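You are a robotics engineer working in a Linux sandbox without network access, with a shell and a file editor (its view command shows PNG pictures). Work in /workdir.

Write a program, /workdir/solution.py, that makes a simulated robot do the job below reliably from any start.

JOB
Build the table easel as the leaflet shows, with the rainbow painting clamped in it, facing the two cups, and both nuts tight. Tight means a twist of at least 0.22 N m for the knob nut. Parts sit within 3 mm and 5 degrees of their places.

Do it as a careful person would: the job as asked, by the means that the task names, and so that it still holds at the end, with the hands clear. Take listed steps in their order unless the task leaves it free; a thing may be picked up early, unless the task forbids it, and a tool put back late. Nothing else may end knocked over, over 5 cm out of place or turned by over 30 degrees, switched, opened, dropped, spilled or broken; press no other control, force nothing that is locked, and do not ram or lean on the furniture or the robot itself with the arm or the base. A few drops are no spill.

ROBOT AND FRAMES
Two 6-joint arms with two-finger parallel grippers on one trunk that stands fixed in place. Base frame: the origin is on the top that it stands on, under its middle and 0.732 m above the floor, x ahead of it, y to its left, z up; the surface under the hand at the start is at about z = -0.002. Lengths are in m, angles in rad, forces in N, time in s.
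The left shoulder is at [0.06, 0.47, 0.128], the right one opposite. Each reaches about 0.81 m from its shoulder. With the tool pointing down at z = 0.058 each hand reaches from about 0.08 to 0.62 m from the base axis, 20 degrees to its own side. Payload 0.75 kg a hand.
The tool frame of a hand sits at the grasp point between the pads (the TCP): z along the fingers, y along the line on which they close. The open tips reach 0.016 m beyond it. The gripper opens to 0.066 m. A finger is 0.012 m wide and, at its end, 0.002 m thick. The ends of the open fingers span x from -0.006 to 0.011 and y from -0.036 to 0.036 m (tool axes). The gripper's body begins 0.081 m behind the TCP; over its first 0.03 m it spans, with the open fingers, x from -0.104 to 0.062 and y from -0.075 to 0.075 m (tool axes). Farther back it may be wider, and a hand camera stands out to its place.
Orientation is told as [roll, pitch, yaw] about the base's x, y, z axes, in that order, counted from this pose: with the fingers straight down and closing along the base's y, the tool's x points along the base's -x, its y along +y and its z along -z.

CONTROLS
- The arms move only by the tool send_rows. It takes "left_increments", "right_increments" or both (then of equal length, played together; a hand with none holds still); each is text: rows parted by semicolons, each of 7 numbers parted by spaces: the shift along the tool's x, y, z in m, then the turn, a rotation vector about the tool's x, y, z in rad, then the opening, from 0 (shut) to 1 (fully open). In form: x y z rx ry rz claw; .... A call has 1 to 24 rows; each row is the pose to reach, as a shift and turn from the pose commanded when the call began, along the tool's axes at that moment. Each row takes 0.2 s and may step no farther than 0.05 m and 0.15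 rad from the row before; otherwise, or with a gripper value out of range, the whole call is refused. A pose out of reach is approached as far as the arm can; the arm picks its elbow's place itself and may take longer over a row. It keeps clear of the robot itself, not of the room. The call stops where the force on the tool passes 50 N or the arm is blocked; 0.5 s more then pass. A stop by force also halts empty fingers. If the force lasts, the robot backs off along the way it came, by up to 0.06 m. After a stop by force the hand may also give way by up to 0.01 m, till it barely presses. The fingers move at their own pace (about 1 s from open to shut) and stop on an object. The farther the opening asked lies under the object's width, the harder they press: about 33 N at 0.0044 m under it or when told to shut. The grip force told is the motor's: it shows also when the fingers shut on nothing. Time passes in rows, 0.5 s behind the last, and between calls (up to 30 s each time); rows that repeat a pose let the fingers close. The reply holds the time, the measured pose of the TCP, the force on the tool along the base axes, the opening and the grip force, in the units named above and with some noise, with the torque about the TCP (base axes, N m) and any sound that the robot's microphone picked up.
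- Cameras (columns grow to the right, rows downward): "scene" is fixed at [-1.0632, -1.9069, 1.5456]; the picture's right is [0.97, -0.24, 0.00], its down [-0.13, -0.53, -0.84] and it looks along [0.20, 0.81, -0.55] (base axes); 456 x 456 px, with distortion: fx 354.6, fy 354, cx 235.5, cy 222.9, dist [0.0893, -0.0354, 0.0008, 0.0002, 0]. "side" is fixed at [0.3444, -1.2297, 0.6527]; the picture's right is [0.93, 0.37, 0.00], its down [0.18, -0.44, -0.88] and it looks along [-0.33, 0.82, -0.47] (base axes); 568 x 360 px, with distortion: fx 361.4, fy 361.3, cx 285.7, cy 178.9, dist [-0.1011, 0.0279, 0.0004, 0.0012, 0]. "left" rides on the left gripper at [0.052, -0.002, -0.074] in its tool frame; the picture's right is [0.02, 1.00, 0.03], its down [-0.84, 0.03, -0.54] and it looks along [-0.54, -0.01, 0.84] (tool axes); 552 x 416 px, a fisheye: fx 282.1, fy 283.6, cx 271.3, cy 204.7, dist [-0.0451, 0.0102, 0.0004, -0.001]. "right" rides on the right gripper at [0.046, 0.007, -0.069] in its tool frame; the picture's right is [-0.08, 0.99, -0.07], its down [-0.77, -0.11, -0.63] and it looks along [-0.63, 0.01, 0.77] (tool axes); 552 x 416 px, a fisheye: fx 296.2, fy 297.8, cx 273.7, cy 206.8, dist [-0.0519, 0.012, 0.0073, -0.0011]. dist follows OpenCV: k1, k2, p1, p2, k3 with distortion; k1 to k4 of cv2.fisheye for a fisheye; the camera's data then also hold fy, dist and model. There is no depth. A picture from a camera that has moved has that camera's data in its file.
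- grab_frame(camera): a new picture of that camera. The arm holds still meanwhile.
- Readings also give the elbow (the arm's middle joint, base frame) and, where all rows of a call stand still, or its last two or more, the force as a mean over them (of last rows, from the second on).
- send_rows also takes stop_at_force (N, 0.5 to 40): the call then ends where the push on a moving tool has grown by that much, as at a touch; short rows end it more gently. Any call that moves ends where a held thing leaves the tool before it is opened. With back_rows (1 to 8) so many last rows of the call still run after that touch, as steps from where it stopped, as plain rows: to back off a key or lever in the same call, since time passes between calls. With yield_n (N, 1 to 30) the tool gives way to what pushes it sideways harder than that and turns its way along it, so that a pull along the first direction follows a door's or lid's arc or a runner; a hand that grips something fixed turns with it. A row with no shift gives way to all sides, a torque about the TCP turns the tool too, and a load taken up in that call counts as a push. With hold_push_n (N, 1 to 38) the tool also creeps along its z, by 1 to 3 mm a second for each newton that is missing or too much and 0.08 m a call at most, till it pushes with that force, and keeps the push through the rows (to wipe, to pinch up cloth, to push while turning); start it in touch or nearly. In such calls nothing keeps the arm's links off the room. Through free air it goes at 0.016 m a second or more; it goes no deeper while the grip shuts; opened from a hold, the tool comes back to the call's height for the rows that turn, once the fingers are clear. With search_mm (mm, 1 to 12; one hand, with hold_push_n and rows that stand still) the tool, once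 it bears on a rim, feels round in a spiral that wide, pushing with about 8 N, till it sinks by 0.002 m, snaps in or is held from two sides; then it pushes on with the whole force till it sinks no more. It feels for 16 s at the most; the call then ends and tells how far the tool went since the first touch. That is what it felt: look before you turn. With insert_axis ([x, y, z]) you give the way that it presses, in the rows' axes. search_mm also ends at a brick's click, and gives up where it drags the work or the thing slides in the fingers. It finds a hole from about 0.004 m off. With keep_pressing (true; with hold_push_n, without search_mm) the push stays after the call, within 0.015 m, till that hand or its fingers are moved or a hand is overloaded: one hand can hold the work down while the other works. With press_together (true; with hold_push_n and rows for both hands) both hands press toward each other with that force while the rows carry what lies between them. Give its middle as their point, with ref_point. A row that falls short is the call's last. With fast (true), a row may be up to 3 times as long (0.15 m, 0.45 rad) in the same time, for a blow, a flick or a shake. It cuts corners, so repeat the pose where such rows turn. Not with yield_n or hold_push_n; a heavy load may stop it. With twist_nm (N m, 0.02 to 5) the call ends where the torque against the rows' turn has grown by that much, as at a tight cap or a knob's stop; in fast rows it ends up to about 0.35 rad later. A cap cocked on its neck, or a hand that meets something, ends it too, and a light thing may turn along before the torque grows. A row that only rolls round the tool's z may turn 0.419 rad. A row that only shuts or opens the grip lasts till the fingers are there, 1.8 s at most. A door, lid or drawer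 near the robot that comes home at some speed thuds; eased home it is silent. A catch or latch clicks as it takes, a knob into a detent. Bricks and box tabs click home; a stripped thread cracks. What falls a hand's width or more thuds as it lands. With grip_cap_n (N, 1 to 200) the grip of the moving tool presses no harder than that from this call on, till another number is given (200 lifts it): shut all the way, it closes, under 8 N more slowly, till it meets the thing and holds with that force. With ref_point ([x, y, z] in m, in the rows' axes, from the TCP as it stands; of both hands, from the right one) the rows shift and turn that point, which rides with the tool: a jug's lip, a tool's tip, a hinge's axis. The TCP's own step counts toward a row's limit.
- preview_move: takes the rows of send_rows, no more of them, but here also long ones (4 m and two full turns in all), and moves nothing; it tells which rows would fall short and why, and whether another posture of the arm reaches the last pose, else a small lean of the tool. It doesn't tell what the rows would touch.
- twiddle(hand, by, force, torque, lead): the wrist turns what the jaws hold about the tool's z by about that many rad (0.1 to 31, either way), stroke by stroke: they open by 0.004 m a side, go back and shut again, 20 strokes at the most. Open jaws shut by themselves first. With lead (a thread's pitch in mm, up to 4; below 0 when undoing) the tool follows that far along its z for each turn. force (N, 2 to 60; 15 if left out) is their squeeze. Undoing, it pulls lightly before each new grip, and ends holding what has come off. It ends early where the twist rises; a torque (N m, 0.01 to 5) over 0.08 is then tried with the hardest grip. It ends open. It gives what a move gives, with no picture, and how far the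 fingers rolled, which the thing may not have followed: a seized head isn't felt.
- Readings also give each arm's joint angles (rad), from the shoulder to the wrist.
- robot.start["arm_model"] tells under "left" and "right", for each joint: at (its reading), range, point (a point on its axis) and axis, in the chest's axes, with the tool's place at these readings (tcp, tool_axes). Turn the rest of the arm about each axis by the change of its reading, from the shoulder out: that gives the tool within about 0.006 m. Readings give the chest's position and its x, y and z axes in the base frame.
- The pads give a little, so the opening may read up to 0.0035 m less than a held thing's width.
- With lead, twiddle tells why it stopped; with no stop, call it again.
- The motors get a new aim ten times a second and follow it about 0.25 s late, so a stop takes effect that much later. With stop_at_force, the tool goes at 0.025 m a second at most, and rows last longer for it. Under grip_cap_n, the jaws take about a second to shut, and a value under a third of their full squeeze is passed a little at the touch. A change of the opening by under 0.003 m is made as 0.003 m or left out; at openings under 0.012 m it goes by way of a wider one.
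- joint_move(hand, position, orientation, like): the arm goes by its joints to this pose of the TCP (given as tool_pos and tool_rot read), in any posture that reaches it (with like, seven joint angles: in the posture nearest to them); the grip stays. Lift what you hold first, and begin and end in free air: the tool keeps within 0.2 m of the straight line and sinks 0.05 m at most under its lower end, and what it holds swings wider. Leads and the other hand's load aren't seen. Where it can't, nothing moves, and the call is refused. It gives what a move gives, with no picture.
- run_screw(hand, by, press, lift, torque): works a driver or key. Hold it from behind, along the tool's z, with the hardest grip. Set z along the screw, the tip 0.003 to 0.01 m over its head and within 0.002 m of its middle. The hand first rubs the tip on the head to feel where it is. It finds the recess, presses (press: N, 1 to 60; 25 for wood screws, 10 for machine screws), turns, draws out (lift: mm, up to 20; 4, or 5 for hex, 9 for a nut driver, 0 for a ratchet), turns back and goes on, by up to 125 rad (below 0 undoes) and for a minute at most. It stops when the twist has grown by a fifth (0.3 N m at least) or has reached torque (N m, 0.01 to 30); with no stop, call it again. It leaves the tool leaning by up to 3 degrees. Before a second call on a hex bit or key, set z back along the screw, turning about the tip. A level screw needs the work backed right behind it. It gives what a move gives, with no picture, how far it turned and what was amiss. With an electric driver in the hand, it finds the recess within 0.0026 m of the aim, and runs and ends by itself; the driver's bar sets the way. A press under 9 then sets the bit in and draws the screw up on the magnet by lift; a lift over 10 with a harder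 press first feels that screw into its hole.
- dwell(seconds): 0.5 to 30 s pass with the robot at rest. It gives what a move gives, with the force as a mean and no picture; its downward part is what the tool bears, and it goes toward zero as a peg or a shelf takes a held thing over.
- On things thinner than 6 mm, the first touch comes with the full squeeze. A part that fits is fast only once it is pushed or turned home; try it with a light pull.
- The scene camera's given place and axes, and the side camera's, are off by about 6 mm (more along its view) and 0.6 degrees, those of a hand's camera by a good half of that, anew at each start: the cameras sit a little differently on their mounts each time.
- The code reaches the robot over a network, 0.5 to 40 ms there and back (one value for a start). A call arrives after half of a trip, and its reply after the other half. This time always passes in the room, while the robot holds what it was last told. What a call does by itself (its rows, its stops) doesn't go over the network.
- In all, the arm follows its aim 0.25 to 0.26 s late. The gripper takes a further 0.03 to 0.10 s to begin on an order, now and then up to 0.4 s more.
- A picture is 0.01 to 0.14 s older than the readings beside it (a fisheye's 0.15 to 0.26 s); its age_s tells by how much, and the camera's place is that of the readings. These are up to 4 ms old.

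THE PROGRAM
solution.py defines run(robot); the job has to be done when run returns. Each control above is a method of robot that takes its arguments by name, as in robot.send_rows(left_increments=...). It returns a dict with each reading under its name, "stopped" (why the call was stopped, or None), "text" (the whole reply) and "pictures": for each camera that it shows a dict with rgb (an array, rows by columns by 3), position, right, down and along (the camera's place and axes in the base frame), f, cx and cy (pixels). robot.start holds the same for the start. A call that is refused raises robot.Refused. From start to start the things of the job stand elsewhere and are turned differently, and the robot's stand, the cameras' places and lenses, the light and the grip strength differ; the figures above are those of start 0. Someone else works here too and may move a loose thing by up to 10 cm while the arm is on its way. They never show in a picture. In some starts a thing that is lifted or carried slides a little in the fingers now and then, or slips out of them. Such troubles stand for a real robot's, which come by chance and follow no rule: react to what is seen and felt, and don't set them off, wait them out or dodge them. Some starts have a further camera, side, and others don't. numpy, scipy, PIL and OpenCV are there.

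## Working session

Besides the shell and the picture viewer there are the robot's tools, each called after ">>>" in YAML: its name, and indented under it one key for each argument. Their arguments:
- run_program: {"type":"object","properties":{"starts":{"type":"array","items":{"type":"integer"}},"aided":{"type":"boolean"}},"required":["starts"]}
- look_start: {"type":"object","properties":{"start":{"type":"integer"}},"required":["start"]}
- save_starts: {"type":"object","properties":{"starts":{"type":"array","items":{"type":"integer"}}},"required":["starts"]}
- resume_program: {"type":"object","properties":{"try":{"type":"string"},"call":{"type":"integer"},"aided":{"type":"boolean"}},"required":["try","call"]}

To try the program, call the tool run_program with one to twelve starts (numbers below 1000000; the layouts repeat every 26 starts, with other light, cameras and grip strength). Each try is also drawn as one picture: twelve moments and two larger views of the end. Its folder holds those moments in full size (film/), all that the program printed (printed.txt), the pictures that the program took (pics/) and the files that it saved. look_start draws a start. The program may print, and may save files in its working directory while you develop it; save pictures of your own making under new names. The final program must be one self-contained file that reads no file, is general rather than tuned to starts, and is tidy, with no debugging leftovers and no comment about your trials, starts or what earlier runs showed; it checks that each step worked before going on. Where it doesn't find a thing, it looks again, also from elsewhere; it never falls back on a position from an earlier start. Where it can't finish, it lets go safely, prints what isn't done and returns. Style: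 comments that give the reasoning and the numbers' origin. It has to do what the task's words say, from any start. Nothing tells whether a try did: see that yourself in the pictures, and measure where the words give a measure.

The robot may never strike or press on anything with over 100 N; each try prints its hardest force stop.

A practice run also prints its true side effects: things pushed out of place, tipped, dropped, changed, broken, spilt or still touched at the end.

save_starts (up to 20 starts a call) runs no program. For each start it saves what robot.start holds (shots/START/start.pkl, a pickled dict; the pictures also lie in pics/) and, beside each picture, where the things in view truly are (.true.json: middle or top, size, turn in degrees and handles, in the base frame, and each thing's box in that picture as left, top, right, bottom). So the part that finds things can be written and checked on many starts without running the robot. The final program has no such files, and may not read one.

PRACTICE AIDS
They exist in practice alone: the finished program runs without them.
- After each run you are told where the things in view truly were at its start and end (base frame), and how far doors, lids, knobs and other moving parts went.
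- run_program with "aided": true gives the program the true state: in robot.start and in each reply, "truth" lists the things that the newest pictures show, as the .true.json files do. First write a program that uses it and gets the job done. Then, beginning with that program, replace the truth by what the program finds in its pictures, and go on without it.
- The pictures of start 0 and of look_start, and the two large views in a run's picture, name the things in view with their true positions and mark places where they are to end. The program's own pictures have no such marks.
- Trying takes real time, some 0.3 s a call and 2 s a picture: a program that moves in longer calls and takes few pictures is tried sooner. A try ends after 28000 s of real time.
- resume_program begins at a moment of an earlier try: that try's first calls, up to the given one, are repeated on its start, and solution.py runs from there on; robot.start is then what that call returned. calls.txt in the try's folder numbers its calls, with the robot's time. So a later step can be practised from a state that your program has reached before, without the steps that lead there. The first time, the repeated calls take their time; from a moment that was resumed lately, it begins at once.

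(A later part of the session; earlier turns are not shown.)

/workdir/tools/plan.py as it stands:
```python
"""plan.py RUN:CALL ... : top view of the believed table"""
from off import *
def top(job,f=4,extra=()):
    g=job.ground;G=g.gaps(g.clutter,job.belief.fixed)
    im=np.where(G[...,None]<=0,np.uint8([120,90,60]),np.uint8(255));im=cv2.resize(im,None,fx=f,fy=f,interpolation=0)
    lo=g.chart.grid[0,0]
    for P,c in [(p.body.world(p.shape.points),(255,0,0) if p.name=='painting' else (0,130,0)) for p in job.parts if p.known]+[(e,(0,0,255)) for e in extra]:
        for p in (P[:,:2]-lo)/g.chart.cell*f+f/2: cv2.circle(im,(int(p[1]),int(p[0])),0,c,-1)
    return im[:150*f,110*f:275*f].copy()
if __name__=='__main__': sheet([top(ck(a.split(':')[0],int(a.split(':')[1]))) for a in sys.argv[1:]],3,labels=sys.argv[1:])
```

View /workdir/tmp/a.png

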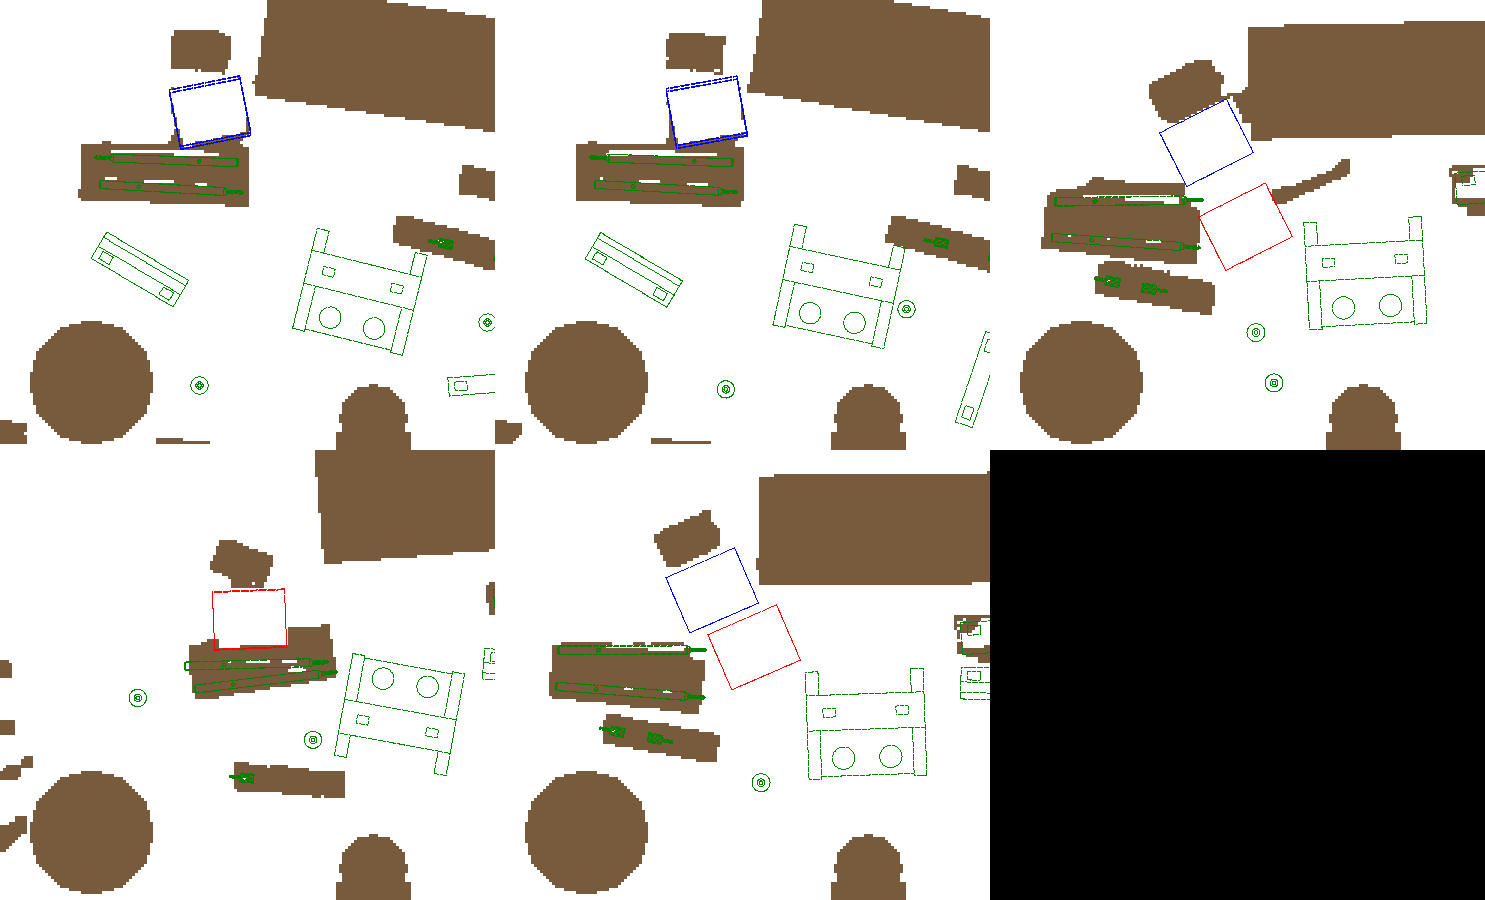

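```bash
cd /workdir && ls && wc -l src/* && cat tmp/t.py
```

```text
__pycache__
exp
pics
runs
shots
solution.py
src
src_bak1
src_bak2
src_bak3
start0
tmp
tools
   133 src/a_geom.py
    83 src/b_kin.py
   141 src/c_solids.py
    65 src/d_parts.py
   208 src/e_belief.py
   332 src/f_vision.py
   211 src/g_find.py
   191 src/h_arm.py
   130 src/i_space.py
   310 src/j_plan.py
   180 src/k_look.py
   310 src/l_hand.py
   314 src/m_job.py
  2608 total
from off import *
import off,time
from plan import top
off.LOG=lambda *a,**k:0
ims=[]
for r in ['045_start112','044_start8','045_start124','044_start10','044_start20']:
    c=[int(l[2:6]) for l in open(rundir(r)+'/log.txt') if 'MARK upright' in l][0]
    job=ck(r,c);job.setbacks=0;part=[p for p in job.parts if p.name=='painting'][0]
    job.reach=job.let_go=lambda *a,**k:0;E=[]
    for a in job.arms: a.straight=lambda *a:0
    for i in range(5):
        t=time.time();w=list(job.ways_to_raise(part));print(r,part.known,(part.T[:3,3]*1e3).round(),round(heading(part.T[:3,0])/DEG),len(w),round(time.time()-t,1))
        if w:
            b=min(w,key=lambda w:w[0]);print('   ',round(b[0],2),[(h[0].side,(part.T@h[1])[:3,2],h[2]) for h in b[2:]]);break
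        E.append(part.body.world(part.shape.points));job.drag(part)
    ims.append(top(job,3,E))
sheet(ims,3)
```

```bash
cd /workdir && cat src/m_job.py
```

```text
# ----------------------------------------------------------------------------
# The job
# ----------------------------------------------------------------------------

FOOTPRINT = Shape([box(100, (-112, 70), (0, BEAM_TOP))], step=12 * MM)
# Where the beam should stand for both hands to reach every seat (m ahead of the robot), going by the
# grasp planner: with the cups toward the robot, and with the cups away from it.
STANDS = ((-90 * DEG, 0.22, 0.29), (90 * DEG, 0.19, 0.26))
STROKE = 5.4       # rad: the range of the hand's roll, less a margin


def place_of(T):
    return np.r_[T[:2, 3], heading(T[:3, 0])]


class Job(Fitter):

    def __init__(self, robot):
        super().__init__(robot)
        self.steps = leaflet_steps(self.base)
        self.seats = [seat for seats in self.steps.values() for seat in seats]
        self.plan = [("find the parts", self.survey), ("bring the base within reach", self.place_base),
                     ("stand the painting up", self.raise_painting)]
        for name in self.steps:
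            self.plan.append((f"fit the {name}" + "s" * (name in PAIRS), partial(self.complete, name)))
        self.plan += [("check the finished easel", self.last_check), ("clear the hands", self.stand_clear)]

    def misplacement(self, places):
        """0 for the best place (x, y, yaw) of the base, 1 at the edge of those that will do."""
        x, y, yaw = np.moveaxis(places, -1, 0)
        off = np.min([np.linalg.norm([(2 * x - near - far) / (far - near), y / 0.05, wrap(yaw - facing) / (20 * DEG)], axis=0)
                      for facing, near, far in STANDS], 0)
        # A hand has to point straight down from 35 mm over its nut, which with a large kit takes all its reach.
        kin, post = self.arms[0].kin, POSTS[1] * MM * self.belief.size
        rise = self.steps["nut"][0].ideal[2, 3] + 35 * MM + kin.hand - apply(self.belief.stand.T, kin.shoulder)[2]
        out = np.hypot(x + post * abs(np.cos(yaw)) - kin.shoulder[0], abs(y) - post * abs(np.sin(yaw)) + kin.shoulder[1])
        return np.maximum(off, 1.4 + (np.hypot(out, rise) - kin.upper - kin.fore) / (20 * MM))

    def base_route(self):
        """Poses through which to slide the base to a good place, past the boards and as few parts as can be."""
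        chart, size = self.ground.chart, self.belief.size
        points = np.dstack([chart.grid, np.zeros(chart.grid.shape[:2])])
        loose = [part for part in self.parts[1:] if part.known and not part.seat]
        layers = [self.ground.gaps(self.ground.clutter, self.belief.fixed)]
        layers += [part.body.distance(points + part.body.middle * Z) for part in loose]
        rim = FOOTPRINT.points[FOOTPRINT.points[:, 2] == 0] @ [size, size * 1j, 0]
        now = place_of(self.base.T)

        def along(routes):
            corners = np.concatenate([np.tile(now, (len(routes), 1, 1)), routes.reshape(-1, 3, 3)], 1)
            return np.concatenate([np.linspace(corners[:, i], corners[:, i + 1], 7, axis=1) for i in range(3)], 1)

        def cost(routes):
            places = along(routes)
            swept = (places[..., :2] @ [1, 1j])[..., None] + rim * np.exp(1j * places[..., 2:])
            cells = np.stack([swept.real, swept.imag], -1)
            gaps = np.array([chart.read(layer, cells).min(2) for layer in layers])
            lack = np.maximum(np.minimum(gaps[:, :, :1] - 2 * MM, 12 * MM) - gaps, 0).max(2)
            length = abs(np.diff(swept, axis=1)).max(2).sum(1)
            off = self.misplacement(places[:, -1])
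            return lack[0] / MM + (lack[1:] > 0).sum(0) + 2 * off ** 2 + off ** 6 + 3 * length, lack

        facing, near, far = self.random.choice(STANDS, 3000).T
        ends = np.c_[self.random.uniform(near, far), 0 * near, now[2] + wrap(facing - now[2])]
        ends += self.random.normal(0, [0.005, 0.03, 0.2], ends.shape)
        shares = np.sort(np.c_[self.random.uniform(size=(len(ends), 3, 2)), np.ones((len(ends), 3, 1))]).transpose(0, 2, 1)
        routes = (now + shares * (ends - now)[:, None]).reshape(-1, 9)
        route = seek(lambda routes: cost(routes)[0], routes, [0.04, 0.04, 0.2] * 2 + [0.015, 0.015, 0.1], self.random)
        LOG("route", now, route, cost(route[None])[0], cost(route[None])[1].ravel() * 1e3)
        return ([shift(x, y) @ turn(yaw * Z) for x, y, yaw in along(route[None])[0]],
                [part for part, lack in zip(loose, cost(route[None])[1][1:, 0]) if lack > 0])

    def place_base(self):
        """The tops of the uprights are within both hands' reach only with the base near the robot and square to it."""
        for _ in range(12):
            off = self.misplacement(place_of(self.base.T))
            if off < 1.1:
                return
            route, in_the_way = self.base_route()
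            if off < min(self.misplacement(place_of(route[-1])) + 0.25, 1.6):
                return      # the boards leave no better place
            if in_the_way:
                self.inspect(in_the_way[0])
                handling = self.handling(in_the_way[0])
                spot, costs = handling.stopover(self.random, handling.on_table(handling.part.T) + handling.holding,
                                                keep_out=[Body(FOOTPRINT, T, 1.3 * self.belief.size) for T in route[::2]])
                self.set_down(self.pick_up(handling, costs), spot)
            else:
                self.slide_base(route)
        raise Trouble("the base can't be brought within reach")

    def slide_base(self, route):
        """Slide the base by a side rail, as far along the route as one grasp allows."""
        handling = self.handling(self.base)
        costs = np.maximum.accumulate(handling.at(route, [0 * Z]) + handling.slant(route) + handling.holding)
        last = max(np.isfinite(costs.min((1, 2))).sum() - 1, 1)
        arm, grasp = handling.best(costs[last])
        self.take(self.base, arm, grasp)
        hold = inv(route[0]) @ arm.T
        arm.follow(arm.postures(np.array(route[:last + 1]) @ hold)[0], 0.25)
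        self.base.kind.rests[0].put(self.base, route[last], 6, 4)
        self.let_go(arm)
        self.inspect(self.base)

    def raise_painting(self):
        """If the painting has toppled, both hands have to get at it, and later the uprights would be in their way."""
        painting = next(part for part in self.parts if part.name == "painting")
        if painting.needs_both_hands or not painting.known:
            self.search(painting)
        if painting.needs_both_hands:
            self.put_aside(self.fetch(self.steps["painting"])[0])

    def look_at(self, seat, eyes):
        """Measure a fitted part: at home if it is to be seen there, else along the way in. Tells whether it was seen."""
        part, last = seat.part, max(seat.offset()[0], 0)
        points = Body(part.shape, seat.before(last / 2), self.belief.size).world(part.shape.sparse)
        end_on = [points.mean(0) - seat.way] * 3      # from there it wouldn't show how far in the part is
        picture = self.view(points, 0.09 + part.shape.radius + last / 2, elevation=(3, 65), unlike=eyes[-2:] + end_on)
        if not picture:
            raise Trouble(f"no hand finds a place to look at the {part.name} from")
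        eyes.append(picture.eye)
        self.review(picture, but=[part])
        before, best = self.belief.save(), (0.5, None)
        for back in [seat.thread, last, *np.linspace(0, seat.depth, 3 + int(seat.depth / (12 * MM)))]:
            seat.expect(back)
            quality = self.track(picture, part) or 0
            if quality > best[0]:
                best = quality + 0.08, self.belief.save()
            self.belief.restore(before)
            if quality > 0.65:
                break
        self.belief.restore(best[1] or before)
        LOG("look_at", part.name, round(best[0] - 0.08, 2), np.array(seat.offset()) * [1e3, 1e3, 1 / DEG], TRUE(seat))
        return best[1] is not None

    def check(self, seat):
        """Make sure that a part sits within the 3 mm and 5 degrees allowed, less what the measurement may err."""
        part, eyes, sightings = seat.part, [], 0
        for look in range(4):
            if self.look_at(seat, eyes):
                sightings += 1
                short, across, turned = seat.offset()
                if part.name == "peg" and short > (1 + 0.5 * look) * MM:
                    self.press(seat)
                elif short < seat.thread + 2.4 * MM and across < 2.6 * MM and turned < 4.5 * DEG or part.name == "peg":
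                    seat.checked = True
                    return
            if look == 1:
                self.inspect(self.base)
                self.unsettle()
        later = [other for other in self.seats[self.seats.index(seat):] if other.part and other.kind is not seat.kind]
        if later or seat.strokes:
            raise Trouble(f"the {part.name} is built in, but isn't in its place")
        if sightings > 1:
            return self.refit(seat)
        part.fall()
        part.seat = seat.part = None
        raise Trouble(f"the {part.name} isn't in its place")

    def refit(self, seat):
        """Take a part that sits askew or short of home, draw it out and put it in again."""
        part, handling = seat.part, self.handling(seat.part)
        arm, grasp = handling.best(handling.at([part.T], [0 * Z])[0] + handling.in_seat(seat)[0] + handling.holding)
        self.take(part, arm, grasp)
        arm.glide(seat.before(0) @ inv(part.value), -seat.way, seat.depth + 10 * MM, 8 * MM, push=8 * MM)
        if seat.offset()[0] < seat.depth:
            raise Trouble(f"the {part.name} doesn't come out")
        part.seat = seat.part = None
        self.unsettle()
        self.insert(arm, seat)

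    def hold_base(self, arm):
        handling = self.handling(self.base)
        handling.holding[self.arms.index(arm.other)] = np.inf
        self.pinch(self.base, *handling.best(handling.at([self.base.T], [0 * Z])[0] + handling.holding))
        self.unsettle()

    def tighten(self, seat):
        """Turn a nut by some strokes. The first six run it down, in a grip too light to harm the thread.

        Then the other hand holds the base, or the easel would turn along, and they go on in twos, firmly.
        """
        def tool(up):
            # At this height the tips hold the nut all the way down and still clear the head rail by 5 mm.
            T = pose(TOOL_DOWN, seat.before(14 * MM + up)[:3, 3])
            return T @ turn((-STROKE / 2 - arm.postures(T)[0][5]) * Z)

        arm, firmly = min(self.arms, key=lambda arm: norm(seat.T[:3, 3] - arm.kin.shoulder)), seat.strokes >= 6
        if seat.strokes > 24:
            raise Trouble("the nut doesn't get tight")
        (self.hold_base if firmly else self.park)(arm.other)
        arm.grip(56 * MM)
        self.go(arm, arm.postures(tool(STANDOFF))[0])
        for _ in range(2 if firmly else 6 - seat.strokes):
            self.review(arm.picture())
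            arm.release = arm.opening
            arm.settle(tool(0), -Z, [PAD], 1 * MM)
            seat.strokes += 1
            if firmly:
                over = self.pull_tight(arm)
                seat.thread, seat.checked = seat.thread * (not over), not over
            else:
                arm.shut(6)
                over = arm.roll(STROKE, twist_nm=0.15)["stopped"]
                seat.strokes = 6 if over else seat.strokes
            LOG("stroke", seat.strokes, round(arm.q[5], 2), round(arm.width * 1e3, 1), gap(seat.T, arm.T)[:3] * 1e3, TRUE(seat))
            arm.wish = arm.posture
            arm.grip(arm.release)
            arm.straight(moved(arm.T, 15 * MM * Z))
            arm.release = None
            seat.expect(max(seat.thread - seat.strokes * STROKE / (2 * math.pi) * PITCH * MM, 0))
            self.unsettle()
            arm.regain_aim()
            if not seat.thread:
                break
            arm.follow([arm.postures(tool(STANDOFF))[0]], 1.1)
            if over:
                break
        if firmly:
            self.let_go(arm.other)

    def pull_tight(self, arm):
        """One firm stroke, step by step. Tells whether the nut got tight in it.

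        The hand's roll tells the twist, less what the joint's own friction shows when it turns empty.
        """
        def twist(angle):
            return arm.roll(angle)[arm.side + "_torque"][2]

        friction, twists = np.mean([twist(0.05) for _ in range(4)]), np.zeros(1)
        arm.shut()
        # Once the nut is down the twist grows by 0.6 N m a rad. It is read to 0.025: three times over 0.3 is no chance.
        while arm.wish[5] < STROKE / 2 - 0.1 and arm.width > 22 * MM:
            twists = np.append(twists, twist(0.3 if twists[-1] < 0.1 else 0.07) - friction)
            LOG("  pull", round(friction, 2), twists[-1:], round(arm.width * 1e3, 1), level=2)
            if sum(twists[-5:] > 0.3) > 2 or twists[-1] > 0.45:
                return True
        return False

    def complete(self, name):
        """Do one step of the leaflet, or what is left of it."""
        seats = self.steps[name]
        for _ in range(40):
            unchecked = [seat for seat in self.seats if seat.part and not seat.checked]
            empty = [seat for seat in self.seats[:self.seats.index(seats[-1]) + 1] if not seat.part]
            slack = [seat for seat in seats if seat.thread]
            if self.base.missed:
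                self.inspect(self.base)
            elif unchecked:
                self.check(unchecked[-1])
            elif empty or slack:
                MARK(name)
                if empty:
                    self.insert(*self.fetch([seat for seat in empty if seat.kind is empty[0].kind]))
                else:
                    self.tighten(slack[0])
                # The pegs sit loosely, and walk outward whenever the frame is handled.
                for seat in self.steps["peg"]:
                    seat.checked &= name in ("peg", "cup")
            else:
                return
        raise Trouble(f"the {name} doesn't stay in its place")

    def last_check(self):
        for seat in self.steps["peg"]:
            self.press(seat)
        for seat in self.seats:
            seat.checked = False
        self.complete("cup")

    def stand_clear(self):
        for arm in self.arms:
            self.park(arm)

    def free_hands(self):
        """After a setback: leave a part that has gone in where it is, and set any other one down."""
        for arm in self.arms:
            part = arm.load
            if part is self.base:
                part.kind.rests[0].put(part, shift(*part.T[:2, 3]) @ turn(heading(part.T[:3, 0]) * Z), 6, 4)
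                part.missed = True
            elif part and part.seat:
                self.leave(arm)
            elif part:
                arm.shut()
                self.put_aside(arm)
            if arm.release is not None:
                self.let_go(arm)

    def work(self):
        """Go through the plan. A step that fails is taken up again where it stands, eight times at the most."""
        while self.plan and self.setbacks < 8:
            name, step = self.plan[0]
            try:
                self.free_hands()
                MARK(name)
                step()
                self.plan, self.setbacks = self.plan[1:], 0
            except Trouble as trouble:
                print(f"Setback ({name}): {trouble}.")
                LOG("TROUBLE", trouble)
                self.setbacks += 1


def run(robot):
    job = Job(robot)
    job.work()
    undone = [name for name, _ in job.plan[:-1]]
    if job.plan:
        job.plan, job.setbacks = job.plan[-1:], 0
        job.work()
    print("Not done: " + ", ".join(undone) + "." if undone else "The easel is built and both nuts are tight.")
```

```bash
cd /workdir && cat src/l_hand.py
```

```text
# ----------------------------------------------------------------------------
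# Taking, setting down and fitting parts
# ----------------------------------------------------------------------------

IN_HAND = ((0.7, 0.7), (5, 8), (8, 30))      # mm and degrees by which a held part may have slid
FLIPS = {"painting": 0, "clamp bar": 6 * MM}      # turned over about this height, they have nearly the same outline


def touches(point, headings, leans, rolls):
    """Poses of the tool with the shut tips at a point, and the hand leaning by so many degrees toward each heading."""
    return np.array([pose(rot((a + math.pi / 2) * Z) @ rot(lean * DEG * X) @ TOOL_DOWN, point) @ roll @ shift(*-TIP)
                     for a in headings for lean in leans for roll in ring(rolls)])


class Fitter(Bench):
    setbacks = 0       # how often the step in hand has failed

    def handling(self, part, *custom):
        """After a setback the costs are shaken up, so that the same thing isn't tried again and again."""
        handling = Handling(part, self.arms, self.ground, *custom)
        handling.holding += self.random.uniform(0, 0.5 * min(self.setbacks, 4), handling.holding.shape)
        return handling

    def reach(self, arm, part, hold, opening, out, beyond=0.0, push=4 * MM):
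        """Bring the tool to a pose on a part, looking twice more on the way in. Tells how far short it stopped."""
        if arm.other.release is None:
            self.park(arm.other)
        arm.grip(opening)
        self.go(arm, arm.postures(moved(part.T @ hold, STANDOFF * out))[0])
        for _ in range(2):
            picture = arm.picture()
            self.review(picture, but=[part])
            quality = self.track(picture, part, AT_REST[:1 if part.seat else 2])
            if quality is not None and quality < 0.4 and not part.seat:
                raise Trouble(f"the {part.name} is no longer where it was")
            start = moved(part.T @ hold, STANDOFF * out)
            if max(arm.miss(start, [PAD], out)) > 2 * MM:
                arm.settle(start, -out, [PAD], 1 * MM)
        arm.release = opening
        return STANDOFF - arm.glide(start, -out, STANDOFF + beyond, 8 * MM, push)

    def pinch(self, part, arm, grasp):
        size = self.belief.size
        hold = part.kind.grasps(size)[grasp]
        LOG("take", arm.side, part.name, part.kind.pads[grasp][:3, 3] * 1e3, hold[:3, 2], hold[:3, 0])
        if self.reach(arm, part, hold, part.kind.openings(size)[grasp], withdrawal(part.T @ hold)) < 3 * MM:
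            arm.shut()
        LOG("gone", gap(part.T @ hold, arm.T) * 1e3, "width", round(arm.width * 1e3, 1))
        # The pads give by up to 3.5 mm.
        if not -4.5 * MM < arm.width - part.kind.widths[grasp] * size < 1 * MM:
            raise Trouble(f"the fingers didn't close on the {part.name}")

    def take(self, part, arm, grasp):
        """Pinch a part and count it as the hand's load. Closing centres it between the pads and squares it to them."""
        self.pinch(part, arm, grasp)
        pad = scaled(part.kind.pads[grasp], self.belief.size)
        actual = pad @ small(gap(np.eye(4), inv(part.T @ pad) @ arm.T @ shift(*PAD)) * [1, 0, 1, 0, 1, 0])
        part.put(arm.T @ shift(*PAD) @ inv(actual), spread((1.5, 0.3, 1.5), (1.5, 2, 1), actual), arm)
        arm.load = part

    def pick_up(self, handling, costs):
        """Lift a part off the table by the cheapest grasp. Tells the arm."""
        arm, grasp = handling.best(costs)
        try:
            self.take(handling.part, arm, grasp)
        except Trouble:
            handling.part.tumbled = True      # it may lie otherwise than it seemed
            raise
        arm.straight(moved(arm.T, 1.5 * STANDOFF * Z))
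        self.check_hold(arm)
        return arm

    def check_hold(self, arm, picture=None):
        picture = picture or arm.picture()
        self.review(picture, but=[arm.load])
        return self.track(picture, arm.load, IN_HAND)

    def let_go(self, arm):
        """Open the hand and draw it back."""
        opening, arm.load, arm.release = arm.release, None, None
        arm.wish = arm.posture      # take the push off first, or the hand would spring forward
        arm.grip(opening)
        arm.straight(moved(arm.T, STANDOFF * withdrawal(arm.T)), 0.2)

    def set_down(self, arm, T):
        part = arm.load
        self.go(arm, arm.postures(moved(T, 1.5 * STANDOFF * Z) @ inv(part.value))[0])
        self.check_hold(arm)
        start = moved(T, 10 * MM * Z) @ inv(part.value)
        arm.settle(start, -Z, [PAD], 2 * MM)
        arm.glide(start, -Z, 11 * MM, 4 * MM, push=3 * MM)
        Rest(part.shape, T[2, :3]).put(part, T, 3, 3)
        self.let_go(arm)

    def put_aside(self, arm):
        """Set down what the hand holds, however it holds it."""
        self.park(arm.other)
        handling = self.handling(arm.load, arm.load.kind.alike @ inv(arm.load.value), arm.release)
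        handling.holding[self.arms.index(arm.other)] = np.inf
        spot, costs = handling.stopover(self.random)
        self.set_down(handling.best(costs)[0], spot)

    def way_out(self, part):
        """The slide that gives a part more room and easier reach (0.35 m from a shoulder)."""
        body, ground, slides = part.body, self.ground, Chart([], (-0.14,) * 2, (0.14,) * 2, 5 * MM)
        taken = ground.chart.grid[ground.gaps(ground.clutter, self.belief.bodies(but=[part])) <= 0]
        taken, shifts = taken[(abs(taken - body.middle[:2]) < 0.3).all(1)], slides.grid.reshape(-1, 2)
        sides = ConvexHull(body.world(part.shape.corners)[:, :2]).equations
        gaps = np.array([(sides[:, :2] @ (taken - by).T + sides[:, 2:]).max(0).min(initial=0.03) for by in shifts])
        gaps = slides.read(gaps.reshape(slides.grid.shape[:2]), np.linspace(0, shifts, 30))
        # How far something reaches into the part's track, 1 being its middle. Up to half of that, it is only nudged aside.
        into = gaps / (sides @ np.r_[body.middle[:2], 1]).max()
        nudge, shove = [np.maximum(into.max(0) - np.maximum(into[0], least), 0) for least in (-0.1, 0.5)]
        out = cdist(body.middle[:2] + shifts, [arm.kin.shoulder[:2] for arm in self.arms])
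        out = out.max(1) if part.needs_both_hands else out.min(1)
        return np.r_[shifts[(0.15 * nudge + shove - 2 * gaps[-1] + abs(out - 0.35)).argmin()], 0]

    def drag(self, part):
        """Slide a part that no hand can take where it lies, under the shut fingertips."""
        body, by = part.body, self.way_out(part)
        plumb = body.middle * [1, 1, 0] + np.outer(np.arange(0, 0.2, 0.5 * MM), Z)
        top = plumb[body.distance(plumb) < 0][-1]
        tools = inv(part.T) @ touches(top + 8 * MM * Z, np.arange(12) * math.pi / 6, (10, 28, 42, 52), 4)
        handling = self.handling(part, tools)
        costs = handling.at([part.T, moved(part.T, by)], [0 * Z]).max(0) + handling.slant([part.T])[0]
        arm, k = handling.best(costs + handling.holding)
        LOG("drag", arm.side, part.name, by * 1e3, (part.T @ tools[k])[:3, 2])
        self.reach(arm, part, tools[k], 0.0, Z, 14 * MM)
        part.put(moved(part.T, by), spread(6, 10))
        part.tumbled = True
        arm.straight(moved(arm.sent, by), 0.2)
        self.let_go(arm)

    def ways_to_raise(self, part):
        """The ways to tip a lying painting onto an edge: the cost, its poses, and each hand's arm, first pose and face."""
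        half, up, askew = PAINTING.high * self.belief.size, np.sign(part.T[2, 1]) * Y, np.arange(-3, 4) * 14 * DEG
        for edge in (X, -X, Z, -Z):
            pivot, angle = shift(*-half * (edge + up)), math.atan2(part.T[2, :3] @ up, part.T[2, :3] @ edge)
            poses = [part.T @ pivot @ turn(a * np.cross(edge, up)) @ inv(pivot) for a in np.linspace(0, angle, 21)]
            roles = []
            for point, face, back in ((half * (up - edge) + 15 * MM * edge, up, -edge), (half * edge, edge, edge)):
                path = np.array([apply(part.T, point + STANDOFF * face)] + [apply(T, point + 4 * MM * face) for T in poses])
                tools = touches(path[1], heading(part.T[:3, :3] @ back) + askew, (35, 40, 44, 48), 2)
                tools = np.array([shift(*by) @ tools for by in path - path[1]])
                first, last = self.handling(part, inv(part.T) @ tools[1]), self.handling(part, inv(poses[-1]) @ tools[-1])
                costs = first.at([moved(part.T, by) for by in path - path[1]], [0 * Z]).max(0) + first.holding + last.holding
                costs += np.repeat(askew ** 2, 8) + (self.ground.chart.read(self.ground.clutter, path[:2]) < 5 * MM).mean()
                roles.append([(costs[a, k], arm, first.grasps[k], face, *arm.balls(arm.postures(tools[:, k])[0], 0))
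                              for a, arm in enumerate(self.arms) for k in np.argsort(costs[a])[:12] if np.isfinite(costs[a, k])])
            for one, two in itertools.product(*roles):
                if one[1] is not two[1] and min((cdist(a, b) - one[5][:, None] - two[5]).min() for a, b in zip(one[4], two[4])) > 8 * MM:
                    yield one[0] + two[0], poses, one[1:4], two[1:4]

    def stand_up(self, part, poses, *hands):
        """Tip a lying painting onto an edge with the shut tips of both hands, since it is wider than a hand opens.

        One presses on its top near that edge and so makes a hinge; it eases off as the painting rises.
        The other pushes against the opposite edge, and lifts it by friction.
        """
        paths = []
        for (arm, hold, face), push, at_end in zip(hands, (8 * MM, 5 * MM), (0, 0.8)):
            LOG("stand up", arm.side, face, (part.T @ hold)[:3, 2:].T.ravel())
            self.reach(arm, part, hold, 0.0, part.T[:3, :3] @ face, 10 * MM, push)
            tip, sent = apply(arm.T, TIP), apply(arm.sent, TIP)
            aims = apply(inv(part.T), tip + np.outer(np.linspace(1, at_end, len(poses)), sent - tip))
            paths.append(np.array([moved(arm.sent, apply(part.T @ inv(poses[0]) @ T, aim) - sent) for T, aim in zip(poses, aims)]))
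        part.fall()
        for some in np.split(np.arange(1, len(poses)), 10):
            for (arm, _, _), path in zip(hands, paths):
                arm.play(arm.postures(path[some])[0])
            LOG("  tip", *[gap(arm.T, arm.sent)[:3] * 1e3 for arm, _, _ in hands], TR('paint'))
        part.put(poses[-1], spread(6, 5))
        for arm, _, _ in hands:
            self.let_go(arm)

    def fetch(self, seats):
        """Take up the part, with the grasp, that suits one of these seats best. Tells the arm and the seat."""
        kind = seats[0].kind
        loose = [part for part in self.parts if part.kind is kind and not part.seat]
        if not any(part.known for part in loose):
            self.search(loose[0])
        # Of two alike parts, the one farther in goes first, and to the seat that is farther from the other one.
        known = sorted((part for part in loose if part.known), key=lambda part: abs(part.T[1, 3]))
        part = known[self.setbacks // 2 % len(known)]
        seat = max(seats, key=lambda seat: sum(norm(gap(seat.T, other.T)[:3]) for other in known if other is not part))
        for _ in range(6):
            self.inspect(part)
            handling = self.handling(part)
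            here = handling.on_table(part.T) + handling.holding
            finish = handling.in_seat(seat).min(0)
            spot, by_table = handling.stopover(self.random, here, finish)
            LOG("fetch", part.name, "direct", (here + finish).min(), "by table", by_table.min(), "here", here.min(), "finish", finish.min())
            if (here + finish).min() < by_table.min():
                return self.pick_up(handling, here + finish), seat
            if np.isfinite(by_table.min()) or not np.isfinite(finish.min()):
                self.set_down(self.pick_up(handling, by_table), spot)
            elif part.needs_both_hands and (ways := list(self.ways_to_raise(part))):
                self.stand_up(part, *min(ways, key=lambda way: way[0])[1:])
            else:
                self.drag(part)
        raise Trouble(f"no grasp of the {part.name} suits its place")

    def doubt(self, part, seat):
        """How unsure it is, across the way in, where a held part's guides are against what they are to meet."""
        across, doubts = np.eye(3) - np.outer(seat.way, seat.way), []
        for point, host in zip(seat.guides(seat.before(seat.depth)), [host.part for host in seat.hosts] or [self.base]):
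            A = across @ twists(shift(*-point))[:3] @ (part.jacobian() - host.jacobian())
            doubts.append(math.sqrt(np.trace(A @ self.belief.cov @ A.T)))
        return max(doubts)

    def watch(self, arm, seat, eyes):
        """Have the other hand look at the held part and its seat together: then the arms' errors drop out."""
        mouth = seat.guides(seat.before(seat.depth))
        points = (mouth[:, None] + 14 * MM * np.vstack([np.eye(3), -np.eye(3)])).reshape(-1, 3)
        picture = self.view(points, 0.11 + norm(mouth[-1] - mouth[0]) / 3, elevation=(5, 70), unlike=eyes[-2:]) or arm.picture()
        eyes.append(picture.eye)
        self.check_hold(arm, picture)

    def carry(self, arm, seat):
        """Bring the held part before its seat, in that one of its alike poses which suits the arm best."""
        part, space = arm.load, Space(arm, self.ground, but=[arm.load], other_arm=False)
        stages = np.array([seat.before(back) for back in np.linspace(0, seat.depth + STANDOFF, 6)])
        postures, margin = arm.postures(stages[:, None] @ part.kind.alike @ inv(part.value))
        # The balls that stand for the hand are up to 2 mm stouter than it is.
        gaps = np.min([space.clearance(stage, arm.release, reaching_in=True) for stage in postures], 0) + 2 * MM
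        costs = strain(margin.min(0) + 0.03) + np.where(gaps > 0, 2 * MM / (abs(gaps) + 0.2 * MM), np.inf)
        if not np.isfinite(costs.min()):
            raise Trouble(f"as it is held now, the {part.name} can't be put in")
        part.relabel(inv(part.kind.alike[costs.argmin()]))
        self.go(arm, postures[-1, costs.argmin()])

    def check_face(self, arm):
        """Some parts show only from the front which way up they are. So the other hand has a look from there."""
        part = arm.load
        flip = shift(z=2 * FLIPS[part.name] * self.belief.size) @ turn(math.pi * Y)
        picture = self.close_up(part, (-5, 20), side=-part.T[:3, 1]) or self.close_up(part, (20, 50), side=-part.T[:3, 1])
        if not picture:
            raise Trouble(f"no hand finds a place to look at the {part.name}'s front from")
        quality = self.track(picture, part, IN_HAND) or 0
        part.relabel(flip)
        flipped = self.track(picture, part, IN_HAND) or 0
        LOG("face", part.name, round(quality, 2), round(flipped, 2), unit(part.body.local(picture.eye)))
        if flipped > quality + 0.05:
            raise Trouble(f"the {part.name} is upside down")
        part.relabel(flip)

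    def insert(self, arm, seat):
        """Put the held part into its seat. Where it meets an edge on the way, back off and look again."""
        def tool(back, aside=0.0):
            return moved(seat.before(back), aside * self.base.T[:3, 1]) @ inv(part.value)

        self.carry(arm, seat)
        part, eyes, run_up = arm.load, [], 5 * MM
        if part.name in FLIPS:
            self.check_face(arm)
        for _ in range(6):
            self.check_hold(arm)
            for look in range(5):
                guides = seat.guides(part.value)
                across, along = arm.miss(tool(seat.depth + run_up), guides, seat.way)
                LOG("insert miss", round(across * 1e3, 1), round(along * 1e3, 1), "doubt", round(self.doubt(part, seat) * 1e3, 2))
                if self.base.missed:
                    self.inspect(self.base)
                    across = np.inf
                if across > 15 * MM:
                    self.park(arm.other)
                    self.carry(arm, seat)
                    guides = seat.guides(part.value)
                if across > 0.7 * MM or along > 3 * MM:
                    arm.settle(tool(seat.depth + run_up), seat.way, guides, (0.5 if look else 1.5) * MM)
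                if look and across < 3 * MM and self.doubt(part, seat) < (0.4 + 0.15 * look) * MM:
                    break
                self.watch(arm, seat, eyes)
            for end, aside in seat.narrows * self.belief.size:
                gone = arm.glide(tool(seat.depth, aside), seat.way, end, 3 * MM, push=6 * MM)
                LOG("entered", round(gone * 1e3, 1), "of", round(end * 1e3, 1))
                if gone < end - 1 * MM:
                    break
            else:
                part.seat, seat.part, seat.checked = seat, part, False
                arm.glide(tool(0, aside / 2), seat.way, 1 * MM, 8 * MM)
                LOG("short", np.array(seat.offset()) * 1e3)
                return self.leave(arm)
            LOG("blocked at", gap(seat.before(seat.depth), part.T) * 1e3, DEV['reply'][arm.side + '_contact_force'], arm.other.picture() and '')
            arm.straight(tool(seat.depth + run_up), 0.1)
            self.unsettle()
        raise Trouble(f"the {part.name} doesn't go in")

    def leave(self, arm):
        """Let go of a part that has gone in."""
        arm.load.seat.expect(max(arm.load.seat.offset()[0], 0))
        self.unsettle()
        self.let_go(arm)

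    def press(self, seat):
        """Push a peg home with the shut fingertips."""
        end = PEG.low[2] * self.belief.size * Z
        tools = np.array([pose(rot(a * Z) @ rot(lean * DEG * X), end - 3 * MM * Z) @ roll @ shift(*-TIP)
                          for a in np.arange(16) * math.pi / 8 for lean in (20, 35, 50) for roll in ring(2)])
        handling = self.handling(seat.part, tools)
        arm, k = handling.best(handling.at([seat.part.T], [-STANDOFF * seat.way])[0] + handling.holding)
        LOG("press", arm.side, tools[k][:3, 2])
        # The tips start 3 mm off the peg, and go on to 2.5 mm beyond where it should end, as the upright yields.
        self.reach(arm, seat.part, tools[k], 0.0, -seat.way, seat.offset()[0] + 5.5 * MM, push=7 * MM)
        arm.straight(moved(arm.T, -6 * MM * seat.way), 0.1)
        self.let_go(arm)
        seat.expect(0)
        self.unsettle()
```

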